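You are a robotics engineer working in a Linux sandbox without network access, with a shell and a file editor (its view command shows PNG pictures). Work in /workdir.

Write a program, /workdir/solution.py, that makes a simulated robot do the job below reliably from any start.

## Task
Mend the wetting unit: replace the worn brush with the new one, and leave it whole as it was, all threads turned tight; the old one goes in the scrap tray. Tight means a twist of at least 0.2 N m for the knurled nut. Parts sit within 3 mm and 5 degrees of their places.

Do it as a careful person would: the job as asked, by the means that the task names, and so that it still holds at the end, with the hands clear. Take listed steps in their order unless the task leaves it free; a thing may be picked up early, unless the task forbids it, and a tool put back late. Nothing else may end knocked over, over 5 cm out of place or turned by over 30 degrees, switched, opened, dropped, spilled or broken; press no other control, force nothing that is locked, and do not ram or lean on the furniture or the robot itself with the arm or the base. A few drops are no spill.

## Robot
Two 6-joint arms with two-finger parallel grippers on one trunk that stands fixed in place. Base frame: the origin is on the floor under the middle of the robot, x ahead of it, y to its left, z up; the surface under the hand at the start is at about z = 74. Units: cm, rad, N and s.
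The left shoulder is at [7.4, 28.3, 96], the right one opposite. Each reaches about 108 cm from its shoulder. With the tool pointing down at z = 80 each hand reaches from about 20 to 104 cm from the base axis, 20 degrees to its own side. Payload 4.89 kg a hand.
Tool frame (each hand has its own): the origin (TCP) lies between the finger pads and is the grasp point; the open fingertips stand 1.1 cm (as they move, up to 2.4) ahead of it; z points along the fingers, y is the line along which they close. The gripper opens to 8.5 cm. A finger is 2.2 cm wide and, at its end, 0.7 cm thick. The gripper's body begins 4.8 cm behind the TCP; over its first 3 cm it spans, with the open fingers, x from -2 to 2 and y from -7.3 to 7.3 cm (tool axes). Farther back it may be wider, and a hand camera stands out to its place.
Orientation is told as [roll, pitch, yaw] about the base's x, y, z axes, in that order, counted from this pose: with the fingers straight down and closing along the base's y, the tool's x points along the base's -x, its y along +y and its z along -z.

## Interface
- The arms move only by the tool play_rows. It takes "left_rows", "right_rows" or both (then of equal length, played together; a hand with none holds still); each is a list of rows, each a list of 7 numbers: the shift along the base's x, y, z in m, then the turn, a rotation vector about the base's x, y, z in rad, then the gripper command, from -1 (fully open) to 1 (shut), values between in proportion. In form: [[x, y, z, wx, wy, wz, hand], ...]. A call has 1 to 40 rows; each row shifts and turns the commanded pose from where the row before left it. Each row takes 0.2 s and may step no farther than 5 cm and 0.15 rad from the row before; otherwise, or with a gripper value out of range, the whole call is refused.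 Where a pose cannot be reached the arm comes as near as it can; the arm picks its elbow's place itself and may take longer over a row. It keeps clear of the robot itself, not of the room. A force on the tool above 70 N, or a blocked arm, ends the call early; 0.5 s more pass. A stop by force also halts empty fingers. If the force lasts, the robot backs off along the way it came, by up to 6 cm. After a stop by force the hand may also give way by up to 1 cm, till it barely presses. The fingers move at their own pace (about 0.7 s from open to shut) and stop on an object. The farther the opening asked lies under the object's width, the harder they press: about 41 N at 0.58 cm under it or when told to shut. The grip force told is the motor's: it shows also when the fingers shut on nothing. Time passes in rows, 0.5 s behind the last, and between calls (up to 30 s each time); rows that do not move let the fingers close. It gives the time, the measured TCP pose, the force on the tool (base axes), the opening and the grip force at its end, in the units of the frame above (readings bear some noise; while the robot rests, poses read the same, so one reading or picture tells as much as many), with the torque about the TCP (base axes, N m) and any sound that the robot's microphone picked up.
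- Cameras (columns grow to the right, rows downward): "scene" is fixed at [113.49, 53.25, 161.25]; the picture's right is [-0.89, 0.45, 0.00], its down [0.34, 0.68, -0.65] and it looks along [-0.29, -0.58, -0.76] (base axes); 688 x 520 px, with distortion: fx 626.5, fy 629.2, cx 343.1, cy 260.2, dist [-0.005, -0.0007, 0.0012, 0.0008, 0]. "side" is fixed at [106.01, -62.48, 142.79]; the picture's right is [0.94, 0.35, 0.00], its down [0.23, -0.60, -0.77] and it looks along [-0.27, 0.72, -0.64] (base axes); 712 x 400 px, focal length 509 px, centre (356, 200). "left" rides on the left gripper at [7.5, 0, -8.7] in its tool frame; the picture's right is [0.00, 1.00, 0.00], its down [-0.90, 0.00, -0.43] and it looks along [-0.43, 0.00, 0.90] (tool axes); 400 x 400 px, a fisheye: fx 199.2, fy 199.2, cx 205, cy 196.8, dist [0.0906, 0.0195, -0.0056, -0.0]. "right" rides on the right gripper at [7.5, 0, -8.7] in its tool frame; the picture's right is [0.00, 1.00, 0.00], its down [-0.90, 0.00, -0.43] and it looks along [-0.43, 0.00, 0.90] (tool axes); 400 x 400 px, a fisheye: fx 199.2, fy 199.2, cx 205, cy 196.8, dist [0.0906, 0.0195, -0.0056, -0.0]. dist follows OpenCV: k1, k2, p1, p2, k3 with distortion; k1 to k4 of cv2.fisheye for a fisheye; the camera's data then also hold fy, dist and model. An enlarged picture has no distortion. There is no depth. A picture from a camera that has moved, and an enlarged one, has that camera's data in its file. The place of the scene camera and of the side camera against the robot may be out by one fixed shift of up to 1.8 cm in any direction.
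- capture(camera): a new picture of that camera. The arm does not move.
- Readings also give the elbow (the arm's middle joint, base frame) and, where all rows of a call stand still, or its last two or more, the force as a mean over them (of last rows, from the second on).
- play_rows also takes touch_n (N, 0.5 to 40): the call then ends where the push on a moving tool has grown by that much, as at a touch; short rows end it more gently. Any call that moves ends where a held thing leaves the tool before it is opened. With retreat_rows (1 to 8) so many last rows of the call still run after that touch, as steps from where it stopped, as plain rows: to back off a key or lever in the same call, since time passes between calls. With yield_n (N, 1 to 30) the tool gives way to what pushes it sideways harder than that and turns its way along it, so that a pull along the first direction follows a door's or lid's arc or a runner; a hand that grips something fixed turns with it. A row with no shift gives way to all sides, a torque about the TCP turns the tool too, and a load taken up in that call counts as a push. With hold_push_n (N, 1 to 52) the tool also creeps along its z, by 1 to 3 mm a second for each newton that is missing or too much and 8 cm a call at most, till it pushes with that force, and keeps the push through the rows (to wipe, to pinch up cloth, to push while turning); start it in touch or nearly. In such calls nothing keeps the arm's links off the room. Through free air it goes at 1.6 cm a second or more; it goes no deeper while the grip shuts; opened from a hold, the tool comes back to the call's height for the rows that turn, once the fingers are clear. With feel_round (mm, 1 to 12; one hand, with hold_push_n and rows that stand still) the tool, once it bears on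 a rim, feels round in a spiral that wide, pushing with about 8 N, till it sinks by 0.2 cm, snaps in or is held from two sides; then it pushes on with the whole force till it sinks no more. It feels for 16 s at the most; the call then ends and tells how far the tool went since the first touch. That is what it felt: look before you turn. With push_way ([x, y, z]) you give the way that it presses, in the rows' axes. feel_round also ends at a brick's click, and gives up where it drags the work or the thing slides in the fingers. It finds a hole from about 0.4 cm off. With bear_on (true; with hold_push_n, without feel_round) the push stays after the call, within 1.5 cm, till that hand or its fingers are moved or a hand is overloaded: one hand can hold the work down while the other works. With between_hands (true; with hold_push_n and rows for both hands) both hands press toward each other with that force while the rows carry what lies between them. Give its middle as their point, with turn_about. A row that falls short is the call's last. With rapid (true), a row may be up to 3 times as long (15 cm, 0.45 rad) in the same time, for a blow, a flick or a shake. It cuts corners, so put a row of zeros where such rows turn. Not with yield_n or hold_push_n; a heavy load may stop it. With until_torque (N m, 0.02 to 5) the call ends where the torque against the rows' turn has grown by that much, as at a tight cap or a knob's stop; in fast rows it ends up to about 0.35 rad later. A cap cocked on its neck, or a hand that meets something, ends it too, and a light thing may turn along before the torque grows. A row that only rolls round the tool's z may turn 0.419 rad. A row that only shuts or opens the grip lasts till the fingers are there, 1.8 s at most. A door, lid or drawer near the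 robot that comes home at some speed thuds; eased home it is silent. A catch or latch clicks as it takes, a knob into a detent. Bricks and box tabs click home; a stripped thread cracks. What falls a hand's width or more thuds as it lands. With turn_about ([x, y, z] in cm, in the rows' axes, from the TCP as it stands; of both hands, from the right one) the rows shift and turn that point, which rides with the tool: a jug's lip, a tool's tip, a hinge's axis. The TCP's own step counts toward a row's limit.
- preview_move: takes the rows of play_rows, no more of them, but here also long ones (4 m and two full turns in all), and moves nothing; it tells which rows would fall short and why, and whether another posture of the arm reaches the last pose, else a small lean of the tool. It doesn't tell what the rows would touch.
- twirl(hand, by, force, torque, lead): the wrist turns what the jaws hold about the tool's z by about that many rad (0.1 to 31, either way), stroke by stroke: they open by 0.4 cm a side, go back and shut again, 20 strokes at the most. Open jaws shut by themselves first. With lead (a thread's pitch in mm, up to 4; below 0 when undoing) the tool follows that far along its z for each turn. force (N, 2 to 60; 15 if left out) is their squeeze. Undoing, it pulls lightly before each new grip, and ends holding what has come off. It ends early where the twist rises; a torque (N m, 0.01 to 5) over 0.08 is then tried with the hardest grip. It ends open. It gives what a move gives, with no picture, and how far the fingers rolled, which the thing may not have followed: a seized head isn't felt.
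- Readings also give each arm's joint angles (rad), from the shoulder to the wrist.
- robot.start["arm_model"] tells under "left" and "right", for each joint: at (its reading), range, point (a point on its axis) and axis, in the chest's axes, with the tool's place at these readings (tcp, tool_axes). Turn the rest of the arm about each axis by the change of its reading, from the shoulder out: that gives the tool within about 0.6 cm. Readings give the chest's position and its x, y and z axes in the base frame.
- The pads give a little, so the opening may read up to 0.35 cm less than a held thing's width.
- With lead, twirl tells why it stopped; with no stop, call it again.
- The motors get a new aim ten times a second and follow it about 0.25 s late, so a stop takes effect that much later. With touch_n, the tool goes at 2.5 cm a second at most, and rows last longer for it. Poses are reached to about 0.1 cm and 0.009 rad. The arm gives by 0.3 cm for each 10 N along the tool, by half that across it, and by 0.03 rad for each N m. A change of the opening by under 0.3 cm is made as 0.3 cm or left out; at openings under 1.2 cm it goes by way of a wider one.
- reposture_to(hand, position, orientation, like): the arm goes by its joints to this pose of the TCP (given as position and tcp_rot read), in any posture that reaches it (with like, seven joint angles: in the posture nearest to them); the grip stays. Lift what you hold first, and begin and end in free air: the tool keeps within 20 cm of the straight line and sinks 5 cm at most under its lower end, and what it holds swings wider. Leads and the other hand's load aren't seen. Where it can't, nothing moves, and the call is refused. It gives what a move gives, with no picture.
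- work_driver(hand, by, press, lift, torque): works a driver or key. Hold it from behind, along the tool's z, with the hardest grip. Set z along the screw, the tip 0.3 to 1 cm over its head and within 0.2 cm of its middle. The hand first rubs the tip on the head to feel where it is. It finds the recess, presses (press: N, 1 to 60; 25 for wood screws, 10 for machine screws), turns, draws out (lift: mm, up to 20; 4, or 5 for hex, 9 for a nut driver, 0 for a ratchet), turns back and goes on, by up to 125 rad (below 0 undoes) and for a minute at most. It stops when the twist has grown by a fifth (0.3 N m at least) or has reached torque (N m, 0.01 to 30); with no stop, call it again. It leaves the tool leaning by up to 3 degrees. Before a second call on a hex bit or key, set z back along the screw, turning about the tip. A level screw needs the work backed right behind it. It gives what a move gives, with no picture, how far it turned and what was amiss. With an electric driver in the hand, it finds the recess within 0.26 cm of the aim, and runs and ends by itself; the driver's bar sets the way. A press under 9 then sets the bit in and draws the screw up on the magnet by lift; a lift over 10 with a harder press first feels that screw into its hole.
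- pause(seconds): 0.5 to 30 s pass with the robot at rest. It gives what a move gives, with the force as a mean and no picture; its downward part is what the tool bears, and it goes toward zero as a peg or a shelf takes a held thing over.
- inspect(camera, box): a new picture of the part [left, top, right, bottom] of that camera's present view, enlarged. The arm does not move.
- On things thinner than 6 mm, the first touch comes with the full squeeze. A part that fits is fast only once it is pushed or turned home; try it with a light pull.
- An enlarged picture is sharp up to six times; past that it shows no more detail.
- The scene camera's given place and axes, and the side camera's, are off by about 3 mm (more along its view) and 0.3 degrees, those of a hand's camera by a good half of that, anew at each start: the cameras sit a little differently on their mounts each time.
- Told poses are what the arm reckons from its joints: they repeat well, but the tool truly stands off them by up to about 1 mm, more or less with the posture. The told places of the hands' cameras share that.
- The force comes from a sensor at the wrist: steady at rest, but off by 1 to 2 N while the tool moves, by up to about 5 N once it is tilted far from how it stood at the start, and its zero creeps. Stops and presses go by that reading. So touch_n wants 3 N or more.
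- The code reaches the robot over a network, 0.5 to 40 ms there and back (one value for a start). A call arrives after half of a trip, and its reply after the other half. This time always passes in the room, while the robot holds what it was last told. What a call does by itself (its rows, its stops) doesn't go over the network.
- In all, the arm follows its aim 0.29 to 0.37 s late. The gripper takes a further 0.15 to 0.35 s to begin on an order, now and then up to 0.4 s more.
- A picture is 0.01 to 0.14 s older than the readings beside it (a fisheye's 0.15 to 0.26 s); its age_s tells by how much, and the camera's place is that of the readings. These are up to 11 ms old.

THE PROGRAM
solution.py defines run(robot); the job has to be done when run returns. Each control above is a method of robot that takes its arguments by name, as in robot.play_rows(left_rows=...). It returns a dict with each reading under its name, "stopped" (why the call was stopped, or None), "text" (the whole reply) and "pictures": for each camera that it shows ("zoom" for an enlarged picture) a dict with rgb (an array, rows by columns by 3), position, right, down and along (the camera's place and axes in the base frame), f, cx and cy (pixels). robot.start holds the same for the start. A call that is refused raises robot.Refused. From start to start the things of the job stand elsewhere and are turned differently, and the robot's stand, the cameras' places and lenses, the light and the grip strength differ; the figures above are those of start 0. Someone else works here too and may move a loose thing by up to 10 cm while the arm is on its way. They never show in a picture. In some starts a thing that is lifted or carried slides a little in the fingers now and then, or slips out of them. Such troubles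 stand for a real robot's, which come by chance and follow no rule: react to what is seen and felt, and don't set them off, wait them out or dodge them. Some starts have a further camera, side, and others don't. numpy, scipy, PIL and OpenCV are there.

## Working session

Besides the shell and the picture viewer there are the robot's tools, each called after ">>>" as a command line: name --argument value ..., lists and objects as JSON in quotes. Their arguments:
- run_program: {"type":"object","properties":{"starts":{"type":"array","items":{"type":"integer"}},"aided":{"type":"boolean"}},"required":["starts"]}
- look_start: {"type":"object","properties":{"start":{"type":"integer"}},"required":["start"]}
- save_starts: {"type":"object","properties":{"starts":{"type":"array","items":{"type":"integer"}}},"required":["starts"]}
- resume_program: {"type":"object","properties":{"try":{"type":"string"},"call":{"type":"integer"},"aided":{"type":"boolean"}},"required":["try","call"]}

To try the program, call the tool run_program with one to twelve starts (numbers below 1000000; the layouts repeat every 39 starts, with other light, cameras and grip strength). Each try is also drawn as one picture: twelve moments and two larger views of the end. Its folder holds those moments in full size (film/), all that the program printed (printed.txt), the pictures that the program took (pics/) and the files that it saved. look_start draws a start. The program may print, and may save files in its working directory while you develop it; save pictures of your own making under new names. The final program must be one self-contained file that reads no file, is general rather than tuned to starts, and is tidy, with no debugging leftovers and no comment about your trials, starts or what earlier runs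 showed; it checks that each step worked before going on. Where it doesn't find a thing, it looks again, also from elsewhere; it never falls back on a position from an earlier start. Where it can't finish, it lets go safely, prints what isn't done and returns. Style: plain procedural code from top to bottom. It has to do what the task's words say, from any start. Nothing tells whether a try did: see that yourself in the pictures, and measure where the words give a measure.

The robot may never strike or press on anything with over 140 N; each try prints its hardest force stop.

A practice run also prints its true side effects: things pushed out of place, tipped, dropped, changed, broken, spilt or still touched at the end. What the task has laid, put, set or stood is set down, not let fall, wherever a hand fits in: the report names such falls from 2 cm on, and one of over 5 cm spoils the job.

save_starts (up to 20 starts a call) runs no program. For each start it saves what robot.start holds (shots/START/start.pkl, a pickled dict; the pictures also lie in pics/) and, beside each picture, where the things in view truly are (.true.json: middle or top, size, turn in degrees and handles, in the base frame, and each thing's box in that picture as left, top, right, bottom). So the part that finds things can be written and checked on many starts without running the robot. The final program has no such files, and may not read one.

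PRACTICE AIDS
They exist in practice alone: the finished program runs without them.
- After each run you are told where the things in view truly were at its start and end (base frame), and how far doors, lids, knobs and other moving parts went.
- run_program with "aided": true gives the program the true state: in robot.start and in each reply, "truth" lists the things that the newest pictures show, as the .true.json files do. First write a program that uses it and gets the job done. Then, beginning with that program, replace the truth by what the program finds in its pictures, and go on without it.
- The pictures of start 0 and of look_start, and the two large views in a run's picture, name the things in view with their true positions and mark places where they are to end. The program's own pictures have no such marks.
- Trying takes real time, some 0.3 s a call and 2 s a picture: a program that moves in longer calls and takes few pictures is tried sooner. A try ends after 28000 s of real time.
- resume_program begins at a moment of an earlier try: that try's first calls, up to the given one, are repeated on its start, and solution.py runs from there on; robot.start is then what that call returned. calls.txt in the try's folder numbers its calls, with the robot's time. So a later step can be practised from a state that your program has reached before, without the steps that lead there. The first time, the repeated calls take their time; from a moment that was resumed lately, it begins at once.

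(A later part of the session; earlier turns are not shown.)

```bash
            travel(hand, shift(75, 15 * SIDE[hand], 110) @ turn(z=-1.5 * SIDE[hand]) @ DOWN)
        pictures = {camera: take(camera) for camera in cameras}
        if 'leaflet' not in places:
            score, leaflet = max((find_leaflet(picture) for picture in pictures.values()), key=lambda one: one[0])
            if score > 0.55:
                places['leaflet'] = leaflet
        pairs = {camera: nut_pair(picture) for camera, picture in pictures.items()}
        pairs = {camera: pair for camera, pair in pairs.items() if pair is not None}
        if pairs:
            places['unit'] = min(pairs.values(), key=lambda a: sum(min(apart(a, b), 5) for b in pairs.values()))
            return pairs
    raise Trouble('the wetting unit is nowhere to be seen')


def assemble_at(unit):
    """Notes the unit's pose, with all its parts in their seats."""
    seats['plate'] = unit @ shift(z=PLATE_TOP - FOOT['plate'])
    seats['worn brush'] = seats['new brush'] = unit @ shift(z=SEAT_FLOOR + FOOT['brush'])
    for name in NUTS:
        seats[name] = unit @ shift(END[name] * STUD, 0, PLATE_TOP + FOOT['nut'])
    places.update({name: seats[name] for name in (*NUTS, 'plate', 'worn brush')}, unit=unit)


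def survey():
    """Measures the unit from close by, and finds the tray and the new brush."""
    places.clear()
    pairs = look_for_unit()
    assemble_at(places['unit'])
    hand = nearest_hand(places['unit'])
    height = PLATE_TOP + FOOT['nut']
    views = []
    for yaw, spread, slack in ((None, 1.5, 0.05), (0.0, 0.2, 0.02), (np.pi, 0.05, 0.02)):
        if yaw is None:
            stand_over(hand, places['unit'][:3, 3], 19)
        else:
            travel(hand, places['unit'] @ level(0, 0, 11.5, yaw) @ DOWN)
        new = [{**zoom(hand, carried(seats[name], CLOUD['nut']), 0.7 + 2 * spread), 'share': 0.5} for name in NUTS]
        views = views + new if yaw else new
        pose, score = refine('both nuts', views, places['unit'] @ shift(z=height),
                             [spread, spread, spread / 2, 0, 0, spread / 20], slack=slack)
        if score < 0.4:
            raise Trouble('the nuts of the wetting unit do not show from close by')
        assemble_at(pose @ shift(z=-height))
    for camera in pairs.keys() - hands.keys():
        if apart(pairs[camera], places['unit']) < 5:
            cameras[camera]['offset'] = cameras[camera]['offset'] + (places['unit'] - pairs[camera])[:3, 3]
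    threads.update({name: True for name in NUTS})
    lost.update(('tray', 'new brush'))
    travel(hand, home(hand))
    for camera in cameras:
        if lost:
            picture = take(camera)
            for name in sorted(lost):
                spot_from_afar(name, camera, picture)
E
cat > dev/p5_job.py <<'E'


# ---------------------------------------------------------------------------- carrying

def grasps_of(width, depth, yaws, offsets, extra=0.0):
    """Ways to grip a part across this width, as (cost, the tool's pose on the part, width)."""
    return [(extra + abs(offset) + 6 * less,
             turn(z=yaw) @ shift(x=offset) @ turn(y=pitch) @ shift(z=tip_ahead(width) - depth + less) @ DOWN, width)
            for yaw in yaws for offset in offsets for pitch in np.radians(np.arange(-180, 180, 15))
            for less in (0, 0.3, 0.6, 0.9) if less < depth + 0.45]


GRASPS = {'nut': grasps_of(2.72, 0.74, np.arange(12) * np.pi / 6, [0]),
          'plate': grasps_of(4.8, 0.29, (0, np.pi), (0, -3.5, 3.5)),
          'brush': grasps_of(3.0, 0.47, (0, np.pi), (0, -2.4, 2.4)) + grasps_of(7.8, 0.4, (-np.pi / 2, np.pi / 2), [0], 8)}
# The ways a part can lie on the table, from the one that is wanted to the one farthest from it.
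RESTS = {'nut': [shift(z=1.15), shift(z=1.36) @ turn(y=np.pi / 2), shift(z=0.55) @ turn(y=np.pi)],
         'plate': [shift(z=0.5)],
         'brush': [shift(z=0.9), shift(z=1.5) @ turn(x=np.pi / 2), shift(z=1.5) @ turn(x=-np.pi / 2)]}
# Where to try next when a part doesn't go into its seat.
HOPS = [shift(radius * np.cos(a), radius * np.sin(a)) for radius, count in ((0, 1), (0.1, 7), (0.2, 13))
        for a in np.arange(count) * 6 * np.pi / count]


def way_in(hand, pose, width, around):
    """Whether the hand can come in along its axis to grip or let go at this pose."""
    return all(room(hand, pose @ shift(z=-back), width + 1.0, around, False) > 0.12 + 0.1 * back
               for back in np.linspace(0, STAND_OFF, 4))


def best_carry(name, goals, near, fitter=None):
    """The easiest (hand, grasp, width, goal) that takes a part to one of the goals, or None.

    A part that goes into a seat is fitted by the given hand, held upright.
    """
    around = surroundings(name)
    holder = loaded_hand()
    if holder:
        options = [(0.0, holder, np.linalg.inv(hands[holder]['hold']), hands[holder]['width'])]
    else:
        costs, grasps, widths = map(np.array, zip(*GRASPS[KIND[name]]))
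        starts = places[name] @ grasps
        costs = costs + 14 * np.arccos(np.clip(-starts[:, 2, 2], -1, 1)) + RANDOM.uniform(0, link['doubt'], len(costs))
        options = [option for hand in hands for option in
                   zip(costs + strain(hand, starts) + apart(hands[hand]['aim'], places[name]) / 25,
                       itertools.repeat(hand), grasps, widths)]
    distances = np.linalg.norm(goals[:, :2, 3] - near[:2, 3], axis=1)
    best, least = None, np.inf
    for cost, hand, grasp, width in sorted(options, key=lambda option: option[0]):
        if cost >= least or not len(goals):
            break
        start, ends = places[name] @ grasp, goals @ grasp
        if fitter not in (None, hand) or not (holder or way_in(hand, start, width, around)):
            continue
        leans = np.arccos(np.clip(-ends[:, 2, 2], -1, 1))
        turns = np.arccos(np.clip(ends[:, :3, 0] @ start[:3, 0], -1, 1))
        totals = cost + distances - distances.min() + strain(hand, ends) + 5 * leans + 2 * turns
        totals[leans > (0.2 if fitter else 1.1)] = np.inf
        for i in np.argsort(totals)[:40]:
            if totals[i] < least and way_in(hand, ends[i], width, around):
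                best, least = (hand, grasp, width, goals[i]), totals[i]
    return best


def free_spots(name, rest, hand, clearance):
    """Poses on the table round the unit that keep a part clear of all else, within this hand's easy reach."""
    points = surroundings(name).data
    x, y, z = places['unit'][:3, 3]
    spots = np.array([shift(x + dx, y + dy, z) for dx in np.arange(-20, 20.1, 2.5) for dy in np.arange(-35, 35.1, 2.5)])
    spots = spots[strain(hand, spots @ shift(z=3) @ DOWN) < 6]
    spots = np.concatenate([spots @ turn(z=yaw) @ rest for yaw in np.arange(12) * np.pi / 6])
    spots = spots[np.abs(spots[:, 0, 2]) < 0.6]
    outline = spots[:, :2, :3] @ filled(SOLID[KIND[name]][:1], 2.5).T + spots[:, :2, 3:]
    distances = cKDTree(points[:, :2]).query(outline.transpose(0, 2, 1), distance_upper_bound=clearance)[0]
    return spots[np.isinf(distances.min(1))]


def carry_to_table(name, hand, near, clearance):
    """The easiest carry to a free spot where this hand can take the part up again, upright if that can be."""
    for rest in RESTS[KIND[name]]:
        carry = best_carry(name, free_spots(name, rest, hand, clearance), near)
        if carry:
            return carry
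    return None


def raised(hand, pose):
    """The lowest pose straight above this one where the load is clear of everything."""
    around = surroundings()
    for rise in np.arange(1.0, 7.0, 0.25):
        if room(hand, shift(z=rise) @ pose, hands[hand]['width'], around) > 0.8:
            return shift(z=rise) @ pose
    return shift(z=4) @ pose


def shut_on(hand, name, width):
    grip(hand, 0.0)
    if abs(link[hand + '_grip_width'] - width) > 0.3:
        lost.add(name)
        raise Trouble(f'the fingers did not get the {name}')


def reach_for(hand, name, grasp, width):
    """Brings the open fingers round a part, watching that it stays where it is."""
    travel(hand, places[name] @ grasp @ shift(z=-STAND_OFF), width + 1.0)
    if locate(hand, name) > 1.0:
        raise Trouble(f'the {name} has been moved')
    slide(hand, places[name] @ grasp @ shift(z=-STAND_OFF))
    if slide(hand, places[name] @ grasp, 0.4, touch_n=6):
        lost.add(name)
        raise Trouble(f'the fingers met something on their way to the {name}')
    trim(hand, places[name] @ grasp)


def pick(hand, name, grasp, width):
    reach_for(hand, name, grasp, width)
    shut_on(hand, name, width)
    hold = np.linalg.inv(grasp)
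    hold[0, 3], _, hold[2, 3] = (np.linalg.inv(tool(hand)) @ places[name])[:3, 3]
    hands[hand].update(load=name, hold=hold, width=link[hand + '_grip_width'])
    if slide(hand, raised(hand, hands[hand]['aim']), 0.3, touch_n=12):
        raise Trouble(f'the {name} is caught')


def let_go(hand):
    """Opens the fingers a little and draws them back."""
    hands[hand]['load'] = None
    grip(hand, link[hand + '_grip_width'] + 1.0)
    slide(hand, hands[hand]['aim'] @ shift(z=-STAND_OFF), 1.0)


def put(hand, name, goal, hops):
    """Sets the load down by touch. Where it stops too high, it tries again a little to the side."""
    state = hands[hand]
    end = goal @ np.linalg.inv(state['hold'])
    above = raised(hand, end) @ np.linalg.inv(end)
    travel(hand, above @ end)
    if apart(goal, places['tray']) < RADIUS['tray'] and locate(hand, 'tray', 0.3) > 0.5:
        raise Trouble('the tray has been moved')
    for hop in hops:
        look_in_hand(hand)
        end = hop @ goal @ np.linalg.inv(state['hold'])
        trim(hand, above @ end)
        start = state['aim']
        touched = slide(hand, shift(z=-above[2, 3] - 0.7) @ start, 0.08, touch_n=3.5)
        if touched and places[name][2, 3] < goal[2, 3] + 0.2:
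            let_go(hand)
            places[name] = goal
            locate(hand, name)
            return
        slide(hand, start, 0.5)
    raise Trouble(f'the {name} does not go down into its place')


def carry_out(name, carry, hops):
    if carry is None:
        lost.update({name} - {state['load'] for state in hands.values()})
        raise Trouble(f'no hand can carry the {name} from where it lies')
    hand, grasp, width, goal = carry
    if not hands[hand]['load']:
        pick(hand, name, grasp, width)
    put(hand, name, goal, hops)


def bring(name, goals, fitted):
    """Takes a part to one of the goals; by way of the table if it needs another hand, another grip or righting."""
    hand = nearest_hand(goals[0])
    for attempt in range(5):
        keep_track()
        carry = best_carry(name, np.array(goals), goals[0], hand if fitted else None)
        if carry:
            return carry_out(name, carry, HOPS if fitted else HOPS[:2])
        near = shift(*RANDOM.normal(0, 4 * attempt, 2)) @ (places[name] + goals[0]) / 2
        carry_out(name, carry_to_table(name, hand, near, 4.5), HOPS[:2])
    raise Trouble(f'the {name} cannot be brought to its place')


# ---------------------------------------------------------------------------- the nuts
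# A stroke is half a turn that begins and ends with the fingers on either side of the bristles' line.

def nut_grasp(name, yaw):
    """The tool's pose on a nut that sits on its stud, with the fingers closing across the unit."""
    places[name] = level(*places[name][:3, 3], yaw_of(seats[name]))
    return turn(z=yaw) @ GRASPS['nut'][0][1] if False else turn(z=yaw) @ shift(z=1.65) @ DOWN


def go_back(hand, angle, start):
    """Lets go of a nut, rolls back above the bristles and comes down round it again."""
    grip(hand, 3.6)
    over = shift(z=1.8) @ hands[hand]['aim']
    play(hand, [over, over, *rolled(over, angle), shift(z=1.8) @ start, shift(z=1.8) @ start])
    if slide(hand, start, 0.45, touch_n=6):
        raise Trouble('the fingers met something beside the nut')


def unscrew(name):
    """Undoes a nut till a light pull lifts it, and leaves it loose on its stud."""
    hand = nearest_hand(seats[name])
    reach_for(hand, name, nut_grasp(name, np.pi), 2.6)
    if threads[name]:
        seats[name] = places[name]
    threads[name] = False
    start = hands[hand]['aim']
    for _ in range(30):
        shut_on(hand, name, 2.72)
        rise = min(PITCH / 2, seats[name][2, 3] + THREAD - places[name][2, 3])
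        stroke = rolled(start, np.pi, rise)
        play(hand, stroke + stroke[-1:])
        start, places[name] = shift(z=rise) @ start, shift(z=rise) @ places[name]
        if places[name][2, 3] > seats[name][2, 3] + THREAD - 0.13:
            if not slide(hand, shift(z=0.35) @ stroke[-1], 0.05, touch_n=3.5):
                del threads[name]
                slide(hand, shift(z=-0.2) @ stroke[-1], 0.08, touch_n=3)
                places[name] = shift(z=THREAD) @ seats[name]
                return let_go(hand)
        go_back(hand, -np.pi, start)
    raise Trouble(f'{name} does not come off its thread')


def screw_on(name):
    """Runs a nut down its stud, turns it tight by the measured twist and checks that it sits on the plate."""
    hand = nearest_hand(seats[name])
    reach_for(hand, name, nut_grasp(name, 0.0), 2.6)
    threads[name] = False
    start = hands[hand]['aim']
    for _ in range(30):
        slack = link[hand + '_moment'][2]
        shut_on(hand, name, 2.72)
        left = places[name][2, 3] - seats[name][2, 3]
        sink = min(PITCH / 2, left)
        stroke = rolled(shift(z=-0.12) @ start, -np.pi, -sink, 0.08 if left < 0.15 else 0.4)
        slide(hand, shift(z=-0.12) @ start)
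        if play(hand, stroke, until_torque=0.12) or link[hand + '_moment'][2] - slack > 0.12:
            twists = [link[hand + '_moment'][2] - slack]
            while max(twists) < TWIST and len(twists) < 10:
                slide(hand, hands[hand]['aim'] @ turn(z=0.05))
                twists.append(link[hand + '_moment'][2] - slack)
            if max(twists) >= TWIST_ENOUGH:
                break
        start, places[name] = shift(z=-sink) @ start, shift(z=-sink) @ places[name]
        go_back(hand, wrapped(yaw_of(start) - yaw_of(hands[hand]['aim']) - 2) + 2, start)
    else:
        raise Trouble(f'{name} does not get tight')
    hands[hand]['load'] = None
    grip(hand, 3.3)
    slide(hand, shift(z=STAND_OFF) @ hands[hand]['aim'], 1.0)
    locate(hand, name, rise=0.25)
    if not seated(name):
        raise Trouble(f'{name} binds before it is down')
    threads[name] = True
    print(f'{name} is tight at {max(twists):.2f} N m')


# ---------------------------------------------------------------------------- the job

def seated(name, lift=0.0):
    """Whether a part is in its seat, or that much above it."""
    off = np.linalg.inv(seats[name]) @ places[name]
    straight = KIND[name] == 'nut' or abs(wrapped(yaw_of(off), np.pi)) < 0.06
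    return name not in lost and apart(off, shift(z=lift)) < 0.25 and tilt_of(off) < 0.06 and straight


def on_unit(name):
    points = carried(np.linalg.inv(places['unit']) @ places[name], CLOUD[KIND[name]])
    return (np.abs(points[:, :2]) < (8.5, 5.1)).all(1).any()


def in_tray(pose, margin):
    """Whether a brush at this pose lies inside the tray's walls by this margin."""
    points = carried(np.linalg.inv(places['tray']) @ pose, CLOUD['brush'])
    return (np.abs(points[:, :2]) < (6.2 - margin, 4.7 - margin)).all() and points[:, 2].min() < -0.6


def scrapped():
    return not lost & {'tray', 'worn brush'} and in_tray(places['worn brush'], -0.3)


def in_the_way(name):
    """Whether a part lies on or in the unit anywhere but in its place."""
    return on_unit(name) and name not in threads and not seated(name, THREAD if name in NUTS else 0.0)


def put_aside(name, must=True):
    """Takes a loose part off the unit and sets it on the table. Tells whether it is off."""
    if on_unit(name):
        keep_track()
        carry = carry_to_table(name, nearest_hand(seats[name]), places[name], 3.0)
        if carry or must:
            carry_out(name, carry, HOPS[:2])
    return not on_unit(name)


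def open_unit():
    for name in NUTS:
        if name in threads:
            unscrew(name)
        put_aside(name, must=False)
    put_aside('plate')
    for name in NUTS:
        put_aside(name)


def scrap_worn_brush():
    keep_track()
    height = TRAY_FLOOR + FOOT['brush'] - FOOT['tray']
    goals = [places['tray'] @ level(x, y, height, yaw) for x in (0, -1.5, 1.5, -3, 3) for y in (0, -1, 1, -2, 2)
             for yaw in np.arange(24) * np.pi / 12]
    bring('worn brush', [goal for goal in goals if in_tray(goal, 0.6)], False)


def mend():
    """Does whatever is still to be done, in order."""
    if 'tray' not in places.keys() | lost:
        survey()
    for name in sorted(lost):
        find(name)
    if not (scrapped() and seated('new brush')) or any(in_the_way(name) and not put_aside(name, must=False) for name in NUTS):
        open_unit()
    if not scrapped():
        scrap_worn_brush()
    if not seated('new brush'):
        bring('new brush', [seats['new brush'] @ turn(z=yaw) for yaw in (0, np.pi)], True)
    if not (scrapped() and seated('new brush')):
        raise Trouble('a brush is not in its place')
    if not seated('plate'):
        bring('plate', [seats['plate']], True)
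    if not seated('plate'):
        raise Trouble('the plate is not in its place')
    for name in NUTS:
        if threads.get(name) is False:
            unscrew(name)
        if name not in threads:
            if not seated(name, THREAD):
                bring(name, [seats[name] @ level(0, 0, THREAD, yaw) for yaw in np.arange(12) * np.pi / 6], True)
            screw_on(name)
    for names in (('tray', 'worn brush'), ('plate', *NUTS)):
        hand = nearest_hand(places[names[0]])
        stand_over(hand, places[names[0]][:3, 3], 16)
        for name in names:
            locate(hand, name)
    if undone():
        raise Trouble('the last look shows something out of place')


def undone():
    """The steps that are not known to be done."""
    if not {'tray', 'new brush'} <= places.keys():
        return ['finding the unit, the tray and the new brush']
    checks = {'the worn brush in the tray': scrapped(), 'the new brush in its seat': seated('new brush'),
              'the plate in its place': seated('plate'),
              **{f'{name} tight': threads.get(name) and seated(name) for name in NUTS}}
    return [step for step, done in checks.items() if not done]


def free_hand(hand):
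    """After trouble: lowers whatever the fingers pinch till it touches, lets go and draws back."""
    state = hands[hand]
    if state['load'] or state['aim'][2, 3] > table_z() + 14:
        return
    if state['opening'] == 0 and link[hand + '_grip_width'] > 0.4:
        slide(hand, shift(z=table_z() + 2.4 - state['aim'][2, 3]) @ state['aim'], 0.15, touch_n=3.5)
        grip(hand, link[hand + '_grip_width'] + 1.0)
    slide(hand, state['aim'] @ shift(z=-np.clip(table_z() + 11.5 - state['aim'][2, 3], 0, 8)), 1.0)


def run(robot):
    for state in (link, cameras, hands, places, seats, threads, lost):
        state.clear()
    link.update(robot.start, robot=robot, doubt=0.0)
    for hand in SIDE:
        base = link['chest position'] + np.array(link['arm_model'][hand]['point'][0]) @ link['chest axes']
        hands[hand] = {'base': base, 'aim': tool(hand), 'opening': WIDE, 'load': None}
        slide(hand, shift(z=(home(hand) - tool(hand))[2, 3]) @ tool(hand), 4.0)
        slide(hand, home(hand), 4.0)
    for camera in sorted(robot.start['pictures'], key=lambda camera: camera in hands):
        set_up_camera(camera)

    troubles = []
    while len(troubles) < 25 and all(troubles.count(trouble) < 5 for trouble in troubles):
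        try:
            for hand in hands:
                free_hand(hand)
            mend()
            break
        except (Trouble, robot.Refused) as trouble:
            print('Trouble:', trouble)
            link['doubt'] = 4.0 * troubles.count(str(trouble))
            troubles.append(str(trouble))

    for hand in hands:
        try:
            hands[hand]['load'] = None
            free_hand(hand)
            travel(hand, home(hand))
        except (Trouble, robot.Refused) as trouble:
            print('Trouble:', trouble)
    print('Not done: ' + ', '.join(undone()) if undone() else 'The wetting unit is mended.')
E
python3 - <<'E'
s=open('/workdir/dev/p2_vision.py').read()
a=s.index('def print_match(')
s=s[:a]+'''def print_match(picture, stands):
    """How like the leaflet's print the picture is for each stand (x, y, yaw), from -1 to 1."""
    a, b = (grid.ravel() for grid in np.mgrid[-20:21:2.0, -13:14:2.0])
    paper = -sum(dark * np.exp(-0.7 * (((a - x) / w) ** 2 + ((b - y) / h) ** 2) ** 2) for x, y, w, h, dark in PRINT)
    paper = (paper - paper.mean()) / paper.std()
    x, y, z = carried(SHEET, np.column_stack([a, b, 0 * a])).T
    cos, sin = np.cos(stands[:, 2:]), np.sin(stands[:, 2:])
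    points = np.stack([stands[:, :1] + cos * x - sin * y, stands[:, 1:2] + sin * x + cos * y,
                       table_z() + z + 0 * cos], -1)
    if 'soft' not in picture:
        picture['soft'] = balanced(picture, picture['f'] / 125).mean(2)
    seen = cv2.remap(picture['soft'], np.float32(project(picture, points)), None, cv2.INTER_LINEAR, borderValue=0.6)
    return seen @ paper / len(paper) / (seen.std(1) + 0.01)


def find_leaflet(picture):
    """How well the leaflet's print shows where it shows best, and the leaflet's pose there."""
    found = []
    for yaw in np.arange(0, 2 * np.pi, 0.17):
        stands = np.array([(x, y, yaw) for x in np.arange(24, 110, 2.5) for y in np.arange(-56, 57, 2.5)])
        scores = print_match(picture, stands)
        found.append((scores.max(), stands[scores.argmax()]))
    score, stand = max(found, key=lambda one: one[0])
    for size in (1.0, 0.5, 0.2):
        stands = stand + RANDOM.uniform(-size, size, (500, 3)) * [2.5, 2.5, 0.2]
        scores = print_match(picture, stands)
        score, stand = scores.max(), stands[scores.argmax()]
    return score, level(*stand[:2], table_z(), stand[2])
'''
open('/workdir/dev/p2_vision.py','w').write(s)
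E
cat > dev/debug.py <<'E'


# ================= DEBUG
import time as _time, traceback as _tb
_log = open('log.txt', 'w'); _n = [0]; _depth = [0]; _T = {}
def log(*a):
    print(f"{link.get('time', 0):6.1f}", '  ' * _depth[0], *a, file=_log, flush=True)
def fmt(x):
    if isinstance(x, np.ndarray) and x.shape == (4, 4):
        return f'<{x[0,3]:.2f} {x[1,3]:.2f} {x[2,3]:.2f} y{np.degrees(yaw_of(x)):.1f} t{np.degrees(tilt_of(x)):.1f}>'
    if isinstance(x, np.ndarray): return str(x.round(2)) if x.size < 7 else f'[{len(x)}]'
    if isinstance(x, (list,)): return f'[{len(x)}]'
    if isinstance(x, tuple): return '(' + ' '.join(map(fmt, x)) + ')'
    if isinstance(x, dict): return '{pic}' if 'rgb' in x else str({k: fmt(v) for k, v in x.items()})
    if isinstance(x, (float, np.floating)): return f'{x:.2f}'
    return str(x)
_TN = {'nut 1': 'knurled nut', 'nut 2': 'knurled nut', 'plate': 'clamp plate', 'tray': 'scrap tray', 'both nuts': 'clamp plate'}
def true_of(name, pose):
    c = [t for t in link.get('truth', []) if t['name'] == _TN.get(name, name) and 'centre' in t]
    if not c: return ''
    t = min(c, key=lambda t: np.linalg.norm(np.array(t['centre']) - pose[:3, 3]))
    return f"TRUE {t['centre']} y{t['yaw']} t{t.get('tilt')}"
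def trace(fname):
    f = globals()[fname]
    def g(*a, **k):
        log(fname, *map(fmt, a)); _depth[0] += 1; t = _time.process_time()
        try:
            r = f(*a, **k)
        finally:
            _depth[0] -= 1
        t = _time.process_time() - t
        if r is not None or t > 3: log(' ->', fmt(r), f'cpu {t:.1f}' if t > 1 else '')
        return r
    globals()[fname] = g
for _f in ('survey look_for_unit find_leaflet find spot_from_afar spot_from_near best_carry pick put bring unscrew screw_on put_aside open_unit mend').split(): trace(_f)
_refine = refine
def refine(name, pictures, pose, spread, *a, **k):
    r, s = _refine(name, pictures, pose, spread, *a, **k)
    _n[0] += 1
    log(f'fit#{_n[0]}', _tb.extract_stack()[-2].name, name, f'{s:.2f}', fmt(r), 'd', fmt((r - pose)[:3, 3]), true_of(name, r))
    ims = [overlay(name, p, r, f'{_n[0]} {s:.2f}') for p in pictures]
    cv2.imwrite(f'fit{_n[0]:03d}.jpg', np.hstack([cv2.resize(i, (int(i.shape[1] * 500 / i.shape[0]), 500), interpolation=cv2.INTER_AREA) for i in ims])[..., ::-1])
    return r, s
_play = play
def play(hand, poses, opening=None, **limit):
    try:
        return _play(hand, poses, opening, **limit)
    except Trouble as e:
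        log('TROUBLE in play', e); raise
    finally:
        F, M = link[hand + '_ft_force'], link[hand + '_moment']
        if link['stopped'] or np.linalg.norm(F) > 12 or abs(M[2]) > .1 or 'short' in link['text']:
            log('play', [s.name for s in _tb.extract_stack()[-4:-1] if s.name not in ('slide', 'g')][-1], hand, fmt(tool(hand) @ DOWN), 'F', F, 'M', M, 'w', link[hand + '_grip_width'], (link['stopped'] or '').split('):')[-1][:25], 'SHORT' if 'short' in link['text'] else '')
_trim = trim
def trim(hand, goal):
    _trim(hand, goal); log('trim', hand, fmt(goal @ DOWN), 'err', fmt((tool(hand) - goal)[:3, 3]), fmt(np.degrees(turn_between(goal, tool(hand)))))
_print = print
def print(*a, **k):
    if 'file' not in k: log('PRINT', *a); a = (f"{link.get('time', 0):.0f}", *a)
    _print(*a, **k)
_set_up = set_up_camera
def set_up_camera(c):
    _set_up(c); log(c, 'white', cameras[c]['white'], 'offset', fmt(cameras[c]['offset']))
E
cat > build.sh <<'E'
#!/bin/bash
cd /workdir
cat dev/p1_shapes.py dev/p2_vision.py dev/p3_room.py dev/p4_find.py dev/p5_job.py > dev/prog.py
if [ "$1" == final ]; then cp dev/prog.py solution.py; else cat dev/prog.py dev/overlay.py dev/debug.py "$@" > solution.py; fi
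python3 -c "import sys; sys.path.insert(0,'dev'); import prog" && wc -l dev/prog.py
E
chmod +x build.sh; ./build.sh; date
```

```text
1244 dev/prog.py
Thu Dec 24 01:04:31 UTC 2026
```

>>> run_program --starts '[0]' --aided true

```text
start 0: the program ran to its end; ended at 1269 s after 666 calls; force stops 0; side effects: none; picture: runs/012_start0/film.png
truly, at the start (base frame, cm): new brush middle [93.3, -18.3, 76.3], turned 49.0 degrees; clamp plate middle [79.0, 0.0, 77.5], turned 90.0 degrees; knurled nut middle [79.0, -5.8, 78.9], turned 90.0 degrees; knurled nut middle [79.0, 5.8, 78.9], turned 90.0 degrees; worn brush middle [79.0, 0.0, 77.5], turned 90.0 degrees; scrap tray top [93.2, 18.6, 74.4], turned 69.0 degrees; leaflet middle [49.7, -7.6, 87.3], turned 89.0 degrees; scrap tray middle [93.2, 18.6, 75.5], turned 69.0 degrees
truly, at the end (base frame, cm): new brush middle [79.0, -0.1, 77.5], turned 90.0 degrees; clamp plate middle [79.0, 0.1, 77.5], turned 90.0 degrees; knurled nut middle [79.0, -5.8, 78.9], turned 47.0 degrees; knurled nut middle [79.0, 5.8, 78.9], turned -116.0 degrees; worn brush middle [93.4, 18.8, 76.7], turned 158.0 degrees; scrap tray top [93.2, 18.6, 74.4], turned 69.0 degrees
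959 nut 1 is tight at 0.39 N m
967 Trouble: the nut 2 is not where it should be
1243 nut 2 is tight at 0.38 N m
1253 Trouble: the last look shows something out of place
1269 The wetting unit is mended.
```

```bash
cd /workdir && cut -c1-170 runs/012_start0/log.txt | grep -v ' trim ' | head -150
```

```text
   7.2  scene white [169. 164. 159.] offset [0. 0. 0.]
   7.2  side white [162. 162. 158.] offset [0. 0. 0.]
   7.2  fit#1 set_up_camera fingertips 0.90 <55.08 -42.10 112.48 y180.0 t180.0> d [ 0.12 -0.09  0.49] 
   7.2  right white [162. 162. 155.] offset [0.12 0.09 0.49]
   7.2  fit#2 set_up_camera fingertips 0.97 <55.02 41.99 111.77 y-179.9 t179.9> d [ 0.02 -0.04 -0.28] 
   7.2  left white [174. 173. 168.] offset [ 0.02  0.04 -0.28]
   7.2  mend
   7.2    survey
   7.2      look_for_unit
   7.2        find_leaflet {pic}
   7.2         -> (0.79 <48.49 -8.32 74.00 y87.7 t0.0>) 
   7.2        find_leaflet {pic}
   7.2         -> (0.78 <47.82 -5.58 74.00 y86.4 t0.0>) 
   7.2        find_leaflet {pic}
   7.2         -> (0.39 <99.18 13.91 74.00 y50.1 t0.0>) cpu 1.0
   7.2        find_leaflet {pic}
   7.2         -> (0.51 <24.37 23.28 74.00 y112.5 t0.0>) cpu 1.1
   7.2       -> {'scene': '<77.99 -0.27 74.00 y89.8 t0.0>', 'side': '<77.86 1.96 74.00 y89.8 t0.0>'} cpu 3.7
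  15.5      fit#3 survey both nuts 0.74 <78.95 0.03 79.08 y90.1 t0.0> d [ 0.96  0.3  -0.07] TRUE [79.0, 0.0, 77.5] y90.0 t0
  18.7      fit#4 survey both nuts 0.71 <78.99 -0.10 79.13 y90.0 t0.0> d [ 0.04 -0.12  0.05] TRUE [79.0, 0.0, 77.5] y90.0 t0
  24.9      fit#5 survey both nuts 0.49 <78.99 -0.09 79.12 y90.0 t0.0> d [ 0.  0. -0.] TRUE [79.0, 0.0, 77.5] y90.0 t0
  29.5      spot_from_afar new brush scene {pic}
  29.5        fit#6 <genexpr> new brush 0.76 <93.41 -18.75 74.87 y49.1 t0.0> d [ 0.  0. -0.] TRUE [93.3, -18.3, 76.3] y49.0 t0
  29.5        fit#7 <genexpr> new brush 0.76 <93.41 -18.75 74.87 y-130.9 t0.0> d [0. 0. 0.] TRUE [93.3, -18.3, 76.3] y49.0 t0
  29.5       -> True 
  29.5      spot_from_afar tray scene {pic}
  29.5        fit#8 <genexpr> tray 0.71 <93.50 18.72 75.47 y68.4 t0.0> d [ 0.  0. -0.] 
  29.5        fit#9 <genexpr> tray 0.71 <93.50 18.72 75.47 y-111.6 t0.0> d [-0. -0.  0.] 
  29.5       -> True 
  29.5     -> None cpu 6.8
  29.5    open_unit
  29.5      unscrew nut 1
  34.6        fit#10 locate nut 1 0.73 <79.11 -5.70 79.12 y90.0 t0.0> d [ 0.12  0.2  -0.  ] TRUE [79.0, -5.8, 78.9] y90.0 t0
 145.2        play unscrew right <78.99 -5.89 81.53 y89.9 t0.4> F [-3.0, -2.8, 0.8] M [-0.02, -0.04, 0.02] w 2.69  the force on the tool ch 
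 156.2        play unscrew right <78.99 -5.88 81.28 y89.9 t0.4> F [-5.3, -11.7, 0.8] M [-0.43, -0.12, -0.02] w 2.65  
 157.9        play unscrew right <78.99 -5.88 81.28 y90.0 t0.5> F [-0.3, -0.3, 0.3] M [-0.07, -0.05, 0.0] w 2.65  the force on the tool ch 
 170.1        play unscrew right <78.99 -5.93 81.34 y90.4 t0.7> F [-5.3, -4.7, 0.4] M [-0.03, -0.01, -0.01] w 2.65  the force on the tool ch 
 180.8        play unscrew right <79.02 -6.10 81.40 y89.6 t0.6> F [-7.5, -20.9, 3.5] M [-0.4, 0.07, 0.01] w 2.58  
 182.5        play unscrew right <79.01 -6.11 81.40 y89.6 t0.5> F [-0.7, -1.0, 1.0] M [-0.04, -0.02, 0.0] w 2.58  the force on the tool ch 
 194.6        play unscrew right <79.03 -5.88 81.44 y90.4 t0.7> F [-2.0, -2.8, -0.1] M [-0.08, 0.03, 0.0] w 2.65  the force on the tool ch 
 205.1        play unscrew right <79.02 -6.06 81.40 y89.6 t0.4> F [-4.3, -15.6, 3.1] M [-0.34, 0.06, 0.01] w 2.65  
 206.6        play unscrew right <79.00 -6.06 81.40 y89.7 t0.4> F [-0.4, -1.0, 0.6] M [-0.09, -0.03, 0.01] w 2.65  the force on the tool ch 
 220.7        play unscrew right <79.01 -5.89 81.55 y90.4 t0.4> F [0.5, -2.9, -0.9] M [-0.17, 0.05, 0.01] w 2.65  the force on the tool ch 
 224.2      put_aside nut 1
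 224.2        best_carry nut 1 [1840] <79.11 -5.70 79.74 y90.0 t0.0>
 224.2         -> (right <0.00 0.00 1.65 y-30.0 t180.0> 2.72 <73.99 -12.59 75.12 y90.0 t0.0>) 
 224.2        pick right nut 1 <0.00 0.00 1.65 y-30.0 t180.0> 2.72
 230.9          fit#11 locate nut 1 0.81 <79.16 -5.76 79.74 y90.0 t0.0> d [ 0.05 -0.07 -0.  ] TRUE [79.0, -5.8, 79.5] y75.0 t0
 246.6        put right nut 1 <73.99 -12.59 75.12 y90.0 t0.0> [2]
 249.9          fit#12 look_in_hand nut 1 0.74 <74.08 -12.64 76.11 y90.0 t0.4> d [ 0.12 -0.07  0.  ] TRUE [73.9, -12.7, 75.9] y75.0 t0
 249.9          fit#13 look_in_hand nut 1 0.76 <74.06 -12.68 76.06 y90.0 t0.4> d [ 0.1  -0.11 -0.05] TRUE [73.9, -12.7, 75.9] y75.0 t0
 249.9          fit#14 look_in_hand nut 1 0.76 <74.08 -12.65 76.09 y90.0 t0.4> d [ 0.12 -0.09 -0.02] TRUE [73.9, -12.7, 75.9] y75.0 t0
 255.3          play put right <73.89 -12.47 76.72 y-120.0 t0.4> F [-0.2, -0.1, 1.1] M [0.03, -0.03, 0.01] w 2.58  the force on the tool ch 
 258.6          fit#15 locate nut 1 0.81 <74.02 -12.58 75.12 y90.0 t0.0> d [ 0.03  0.01 -0.  ] TRUE [73.9, -12.6, 74.8] y75.0 t0
 258.6       -> True 
 258.6      unscrew nut 2
 266.7        fit#16 locate nut 2 0.76 <79.14 5.80 79.12 y90.0 t0.0> d [0.15 0.09 0.  ] TRUE [79.0, 5.8, 78.9] y90.0 t0
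 379.3        play unscrew left <79.02 5.79 81.54 y89.9 t0.2> F [-5.1, 2.3, 0.0] M [0.0, -0.15, -0.02] w 2.72  the force on the tool ch 
 391.6        play unscrew left <79.06 5.86 81.28 y89.7 t0.5> F [-7.1, 4.0, 0.5] M [-0.05, -0.15, -0.01] w 2.72  the force on the tool ch 
 402.3        play unscrew left <79.04 5.91 81.32 y90.1 t0.2> F [-14.3, 9.9, 1.5] M [0.18, 0.08, -0.05] w 2.69  
 404.1        play unscrew left <79.03 5.91 81.32 y90.1 t0.2> F [-1.2, 0.7, -0.3] M [0.04, -0.12, -0.01] w 2.69  the force on the tool ch 
 416.2        play unscrew left <79.09 5.83 81.39 y90.6 t0.6> F [-3.8, 2.3, -0.3] M [-0.02, 0.07, -0.04] w 2.69  the force on the tool ch 
 427.1        play unscrew left <79.07 5.86 81.44 y89.4 t0.4> F [-10.7, 7.9, 4.4] M [0.12, -0.01, -0.03] w 2.72  
 428.9        play unscrew left <79.06 5.87 81.44 y89.4 t0.4> F [-1.5, 1.0, 0.2] M [0.01, -0.13, 0.0] w 2.72  the force on the tool ch 
 443.7        play unscrew left <79.08 5.81 81.39 y90.6 t0.4> F [-4.4, 1.8, -0.5] M [0.1, -0.03, 0.01] w 2.72  the force on the tool ch 
 447.6      put_aside nut 2
 447.6        best_carry nut 2 [1640] <79.14 5.80 79.74 y90.0 t0.0>
 447.6         -> (left <0.00 0.00 1.65 y-30.0 t180.0> 2.72 <73.99 12.41 75.12 y90.0 t0.0>) 
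 447.6        pick left nut 2 <0.00 0.00 1.65 y-30.0 t180.0> 2.72
 454.2          fit#17 locate nut 2 0.76 <79.15 5.76 79.74 y90.0 t0.0> d [ 0.01 -0.04  0.  ] TRUE [79.0, 5.8, 79.5] y-91.0 t0
 464.9        put left nut 2 <73.99 12.41 75.12 y90.0 t0.0> [2]
 468.3          fit#18 look_in_hand nut 2 0.74 <74.03 12.33 76.13 y90.0 t0.3> d [ 0.04 -0.09  0.  ] TRUE [73.9, 12.4, 75.9] y-91.0 t0
 468.3          fit#19 look_in_hand nut 2 0.75 <74.08 12.42 76.27 y90.0 t0.3> d [0.08 0.   0.14] TRUE [73.9, 12.4, 75.9] y-91.0 t0
 468.3          fit#20 look_in_hand nut 2 0.75 <74.08 12.43 76.28 y90.0 t0.3> d [0.09 0.01 0.15] TRUE [73.9, 12.4, 75.9] y-91.0 t0
 478.7          play put left <73.96 12.50 76.76 y-120.0 t0.3> F [-0.2, 0.1, 0.0] M [0.01, -0.05, -0.01] w 2.72  the force on the tool ch 
 482.4          fit#21 locate nut 2 0.78 <74.06 12.43 75.12 y90.0 t0.0> d [0.07 0.02 0.  ] TRUE [73.9, 12.5, 74.8] y-91.0 t0
 482.4       -> True 
 482.4      put_aside plate
 482.4        best_carry plate [748] <78.99 -0.09 77.47 y90.0 t0.0>
 482.4         -> (left <0.00 0.00 1.85 y180.0 t180.0> 4.80 <66.49 -0.09 74.47 y90.0 t0.0>) 
 482.4        pick left plate <0.00 0.00 1.85 y180.0 t180.0> 4.80
 490.0          fit#22 locate plate 0.74 <79.10 -0.13 77.47 y89.8 t0.0> d [ 0.1  -0.03 -0.  ] TRUE [79.0, 0.0, 77.5] y90.0 t0
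 504.1        put left plate <66.49 -0.09 74.47 y90.0 t0.0> [2]
 507.9          fit#23 look_in_hand plate 0.65 <66.57 -0.09 75.47 y89.9 t0.4> d [ 0.06 -0.01  0.  ] TRUE [66.5, 0.0, 75.6] y90.0 t1
 507.9          fit#24 look_in_hand plate 0.84 <66.56 -0.11 75.70 y89.9 t0.4> d [ 0.05 -0.02  0.22] TRUE [66.5, 0.0, 75.6] y90.0 t1
 507.9          fit#25 look_in_hand plate 0.84 <66.56 -0.11 75.70 y89.9 t0.4> d [ 0.05 -0.03  0.23] TRUE [66.5, 0.0, 75.6] y90.0 t1
 512.7          play put left <66.46 -0.06 76.28 y89.9 t0.3> F [-1.2, 0.7, -0.5] M [-0.09, -0.13, 0.0] w 4.79  the force on the tool ch 
 516.2          fit#26 locate plate 0.86 <66.51 0.02 74.47 y90.3 t0.0> d [0.02 0.12 0.  ] TRUE [66.4, 0.0, 74.5] y90.0 t0
 516.2       -> True 
 516.2      put_aside nut 1
 516.2       -> True 
 516.2      put_aside nut 2
 516.2       -> True 
 516.2     -> None cpu 3.6
 516.2    bring worn brush [68] False
 516.2      best_carry worn brush [68] <93.50 18.72 75.27 y-111.6 t0.0> None
 516.2       -> (left <0.49 -0.00 1.84 y-0.0 t165.0> 3.00 <93.50 18.72 75.27 y158.4 t0.0>) 
 516.2      pick left worn brush <0.49 -0.00 1.84 y-0.0 t165.0> 3.00
 523.5        fit#27 locate worn brush 0.59 <79.10 -0.31 76.07 y90.6 t0.0> d [ 0.1  -0.21 -0.  ] TRUE [79.0, -0.1, 77.5] y90.0 t0
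 535.2      put left worn brush <93.50 18.72 75.27 y158.4 t0.0> [2]
 539.6        fit#28 locate tray 0.50 <93.64 18.38 75.47 y-111.4 t0.0> d [ 0.14 -0.34  0.  ] TRUE [93.2, 18.6, 75.5] y69.0 t0
 539.6        fit#29 look_in_hand worn brush 0.67 <93.34 18.79 78.78 y158.6 t0.3> d [-0.1   0.07 -0.03] TRUE [93.2, 18.8, 80.3] y158.0 t0
 539.6        fit#30 look_in_hand worn brush 0.67 <93.37 18.77 78.73 y158.6 t0.3> d [-0.06  0.05 -0.09] TRUE [93.2, 18.8, 80.3] y158.0 t0
 539.6        fit#31 look_in_hand worn brush 0.68 <93.28 18.84 78.86 y158.6 t0.7> d [-0.16  0.12  0.04] TRUE [93.2, 18.8, 80.3] y158.0 t0
 557.1        play put left <93.14 18.83 77.12 y-21.4 t15.1> F [-0.3, 0.4, 1.1] M [-0.01, 0.01, -0.01] w 2.99  the force on the tool ch 
 560.8        fit#32 locate worn brush 0.68 <93.96 18.48 75.27 y158.3 t0.0> d [ 0.47 -0.24 -0.  ] TRUE [93.4, 18.8, 76.7] y158.0 t0
 560.8    bring new brush [2] True
 560.8      best_carry new brush [2] <78.99 -0.09 76.07 y90.0 t0.0> right
 560.8       -> (right <0.00 0.00 2.20 y180.0 t180.0> 3.00 <78.99 -0.09 76.07 y-90.0 t0.0>) 
 560.8      pick right new brush <0.00 0.00 2.20 y180.0 t180.0> 3.00
 569.5        fit#33 locate new brush 0.82 <93.25 -18.49 74.87 y-131.0 t0.0> d [-0.17  0.26 -0.  ] TRUE [93.3, -18.3, 76.3] y49.0 t0
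 585.1      put right new brush <78.99 -0.09 76.07 y-90.0 t0.0> [21]
 589.6        fit#34 look_in_hand new brush 0.74 <79.09 0.16 78.34 y-90.0 t0.3> d [ 0.14  0.29 -0.  ] TRUE [79.0, 0.1, 79.8] y90.0 t0
 589.6        fit#35 look_in_hand new brush 0.79 <79.08 0.07 78.17 y-90.0 t0.3> d [ 0.13  0.19 -0.17] TRUE [79.0, 0.1, 79.8] y90.0 t0
 589.6        fit#36 look_in_hand new brush 0.81 <79.08 0.09 78.19 y-90.0 t0.4> d [ 0.13  0.22 -0.15] TRUE [79.0, 0.1, 79.8] y90.0 t0
 598.8        play put right <78.84 -0.38 79.17 y-90.1 t0.4> F [0.2, -0.5, 1.5] M [0.09, 0.05, 0.01] w 2.99  the force on the tool ch 
 600.9        fit#37 look_in_hand new brush 0.81 <78.92 -0.14 78.78 y-90.0 t0.4> d [-0.01 -0.03  0.  ] TRUE [78.8, -0.1, 80.4] y90.0 t1
 600.9        fit#38 look_in_hand new brush 0.81 <78.92 -0.14 78.78 y-90.0 t0.4> d [-0.01 -0.03 -0.  ] TRUE [78.8, -0.1, 80.4] y90.0 t1
 600.9        fit#39 look_in_hand new brush 0.81 <78.91 -0.12 78.79 y-90.0 t0.2> d [-0.01 -0.02  0.01] TRUE [78.8, -0.1, 80.4] y90.0 t1
 614.0        play put right <78.96 -0.39 79.09 y-90.0 t0.9> F [-0.5, 0.1, 1.1] M [-0.03, -0.08, 0.02] w 2.99  the force on the tool ch 
 616.0        fit#40 look_in_hand new brush 0.81 <79.00 -0.02 78.76 y-90.0 t0.3> d [-0.02 -0.02  0.  ] TRUE [78.9, 0.0, 80.4] y90.0 t0
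 616.0        fit#41 look_in_hand new brush 0.81 <79.00 -0.02 78.74 y-90.0 t0.3> d [-0.02 -0.02 -0.01] TRUE [78.9, 0.0, 80.4] y90.0 t0
 616.0        fit#42 look_in_hand new brush 0.81 <79.00 -0.02 78.76 y-90.0 t0.6> d [-0.02 -0.02  0.  ] TRUE [78.9, 0.0, 80.4] y90.0 t0
 629.4        play put right <78.80 -0.32 79.13 y-90.0 t0.2> F [-0.1, -0.3, 1.5] M [0.06, -0.02, 0.01] w 2.99  the force on the tool ch 
 631.4        fit#43 look_in_hand new brush 0.81 <78.90 -0.10 78.82 y-90.0 t0.4> d [ 0.04  0.02 -0.  ] TRUE [78.8, -0.1, 80.4] y90.0 t1
 631.4        fit#44 look_in_hand new brush 0.81 <78.90 -0.10 78.77 y-90.0 t0.4> d [ 0.03  0.02 -0.05] TRUE [78.8, -0.1, 80.4] y90.0 t1
 631.4        fit#45 look_in_hand new brush 0.82 <78.90 -0.10 78.79 y-90.0 t0.1> d [ 0.04  0.02 -0.03] TRUE [78.8, -0.1, 80.4] y90.0 t1
 643.4        play put right <78.90 -0.43 79.18 y-90.0 t0.8> F [-0.3, 0.1, 1.4] M [0.01, -0.03, 0.01] w 2.99  the force on the tool ch 
 645.4        fit#46 look_in_hand new brush 0.81 <79.04 -0.13 78.82 y-90.0 t0.4> d [-0.05  0.01 -0.  ] TRUE [78.9, -0.1, 80.4] y90.0 t1
 645.4        fit#47 look_in_hand new brush 0.81 <79.04 -0.13 78.83 y-90.0 t0.4> d [-0.05  0.01  0.01] TRUE [78.9, -0.1, 80.4] y90.0 t1
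 645.4        fit#48 look_in_hand new brush 0.80 <79.04 -0.13 78.84 y-90.0 t0.7> d [-0.05  0.01  0.02] TRUE [78.9, -0.1, 80.4] y90.0 t1
 653.6        play put right <78.89 -0.27 79.14 y-90.0 t0.2> F [-0.6, 0.2, 1.3] M [-0.01, -0.06, 0.0] w 2.99  the force on the tool ch 
 655.7        fit#49 look_in_hand new brush 0.81 <79.04 -0.01 78.83 y-90.0 t0.4> d [0.05 0.01 0.  ] TRUE [78.9, 0.0, 80.4] y90.0 t1
 655.7        fit#50 look_in_hand new brush 0.81 <79.04 -0.01 78.83 y-90.0 t0.4> d [0.05 0.01 0.  ] TRUE [78.9, 0.0, 80.4] y90.0 t1
 655.7        fit#51 look_in_hand new brush 0.81 <79.04 -0.01 78.82 y-90.0 t0.1> d [ 0.05  0.   -0.01] TRUE [78.9, 0.0, 80.4] y90.0 t1
 668.5        play put right <78.86 -0.42 79.17 y-90.0 t0.8> F [-0.3, -0.2, 0.9] M [0.02, -0.01, 0.02] w 2.99  the force on the tool ch 
 670.6        fit#52 look_in_hand new brush 0.83 <78.90 -0.10 78.86 y-90.0 t0.3> d [-0.06 -0.01  0.  ] TRUE [78.8, -0.1, 80.5] y90.0 t0
 670.6        fit#53 look_in_hand new brush 0.83 <78.90 -0.08 78.89 y-90.0 t0.3> d [-0.06  0.    0.03] TRUE [78.8, -0.1, 80.5] y90.0 t0
 670.6        fit#54 look_in_hand new brush 0.83 <78.90 -0.08 78.89 y-90.0 t0.4> d [-0.06  0.    0.03] TRUE [78.8, -0.1, 80.5] y90.0 t0
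 680.7        play put right <78.98 -0.25 78.48 y-90.0 t0.1> F [0.1, 0.1, 1.4] M [-0.01, -0.03, 0.02] w 2.99  the force on the tool ch 
 684.2        fit#55 locate new brush 0.87 <79.09 0.02 76.07 y-90.0 t0.0> d [ 0.09  0.12 -0.  ] TRUE [79.0, 0.0, 77.5] y90.0 t0
 684.2    bring plate [1] True
 684.2      best_carry plate [1] <78.99 -0.09 77.47 y90.0 t0.0> right
 684.2       -> (right <0.00 0.00 1.85 y180.0 t180.0> 4.80 <78.99 -0.09 77.47 y90.0 t0.0>) 
 684.2      pick right plate <0.00 0.00 1.85 y180.0 t180.0> 4.80
 690.6        fit#56 locate plate 0.91 <66.40 -0.11 74.47 y90.1 t0.0> d [-0.11 -0.13 -0.  ] TRUE [66.4, 0.0, 74.5] y90.0 t0
 705.4      put right plate <78.99 -0.09 77.47 y90.0 t0.0> [21]
 709.3        fit#57 look_in_hand plate 0.66 <79.00 -0.11 81.18 y90.5 t0.4> d [-0.02  0.05  0.  ] TRUE [79.0, 0.0, 81.2] y90.0 t0
 709.3        fit#58 look_in_hand plate 0.78 <79.01 -0.06 81.06 y90.5 t0.4> d [-0.01  0.1  -0.12] TRUE [79.0, 0.0, 81.2] y90.0 t0
 709.3        fit#59 look_in_hand plate 0.78 <79.01 -0.08 81.10 y90.5 t0.2> d [-0.01  0.08 -0.09] TRUE [79.0, 0.0, 81.2] y90.0 t0
```

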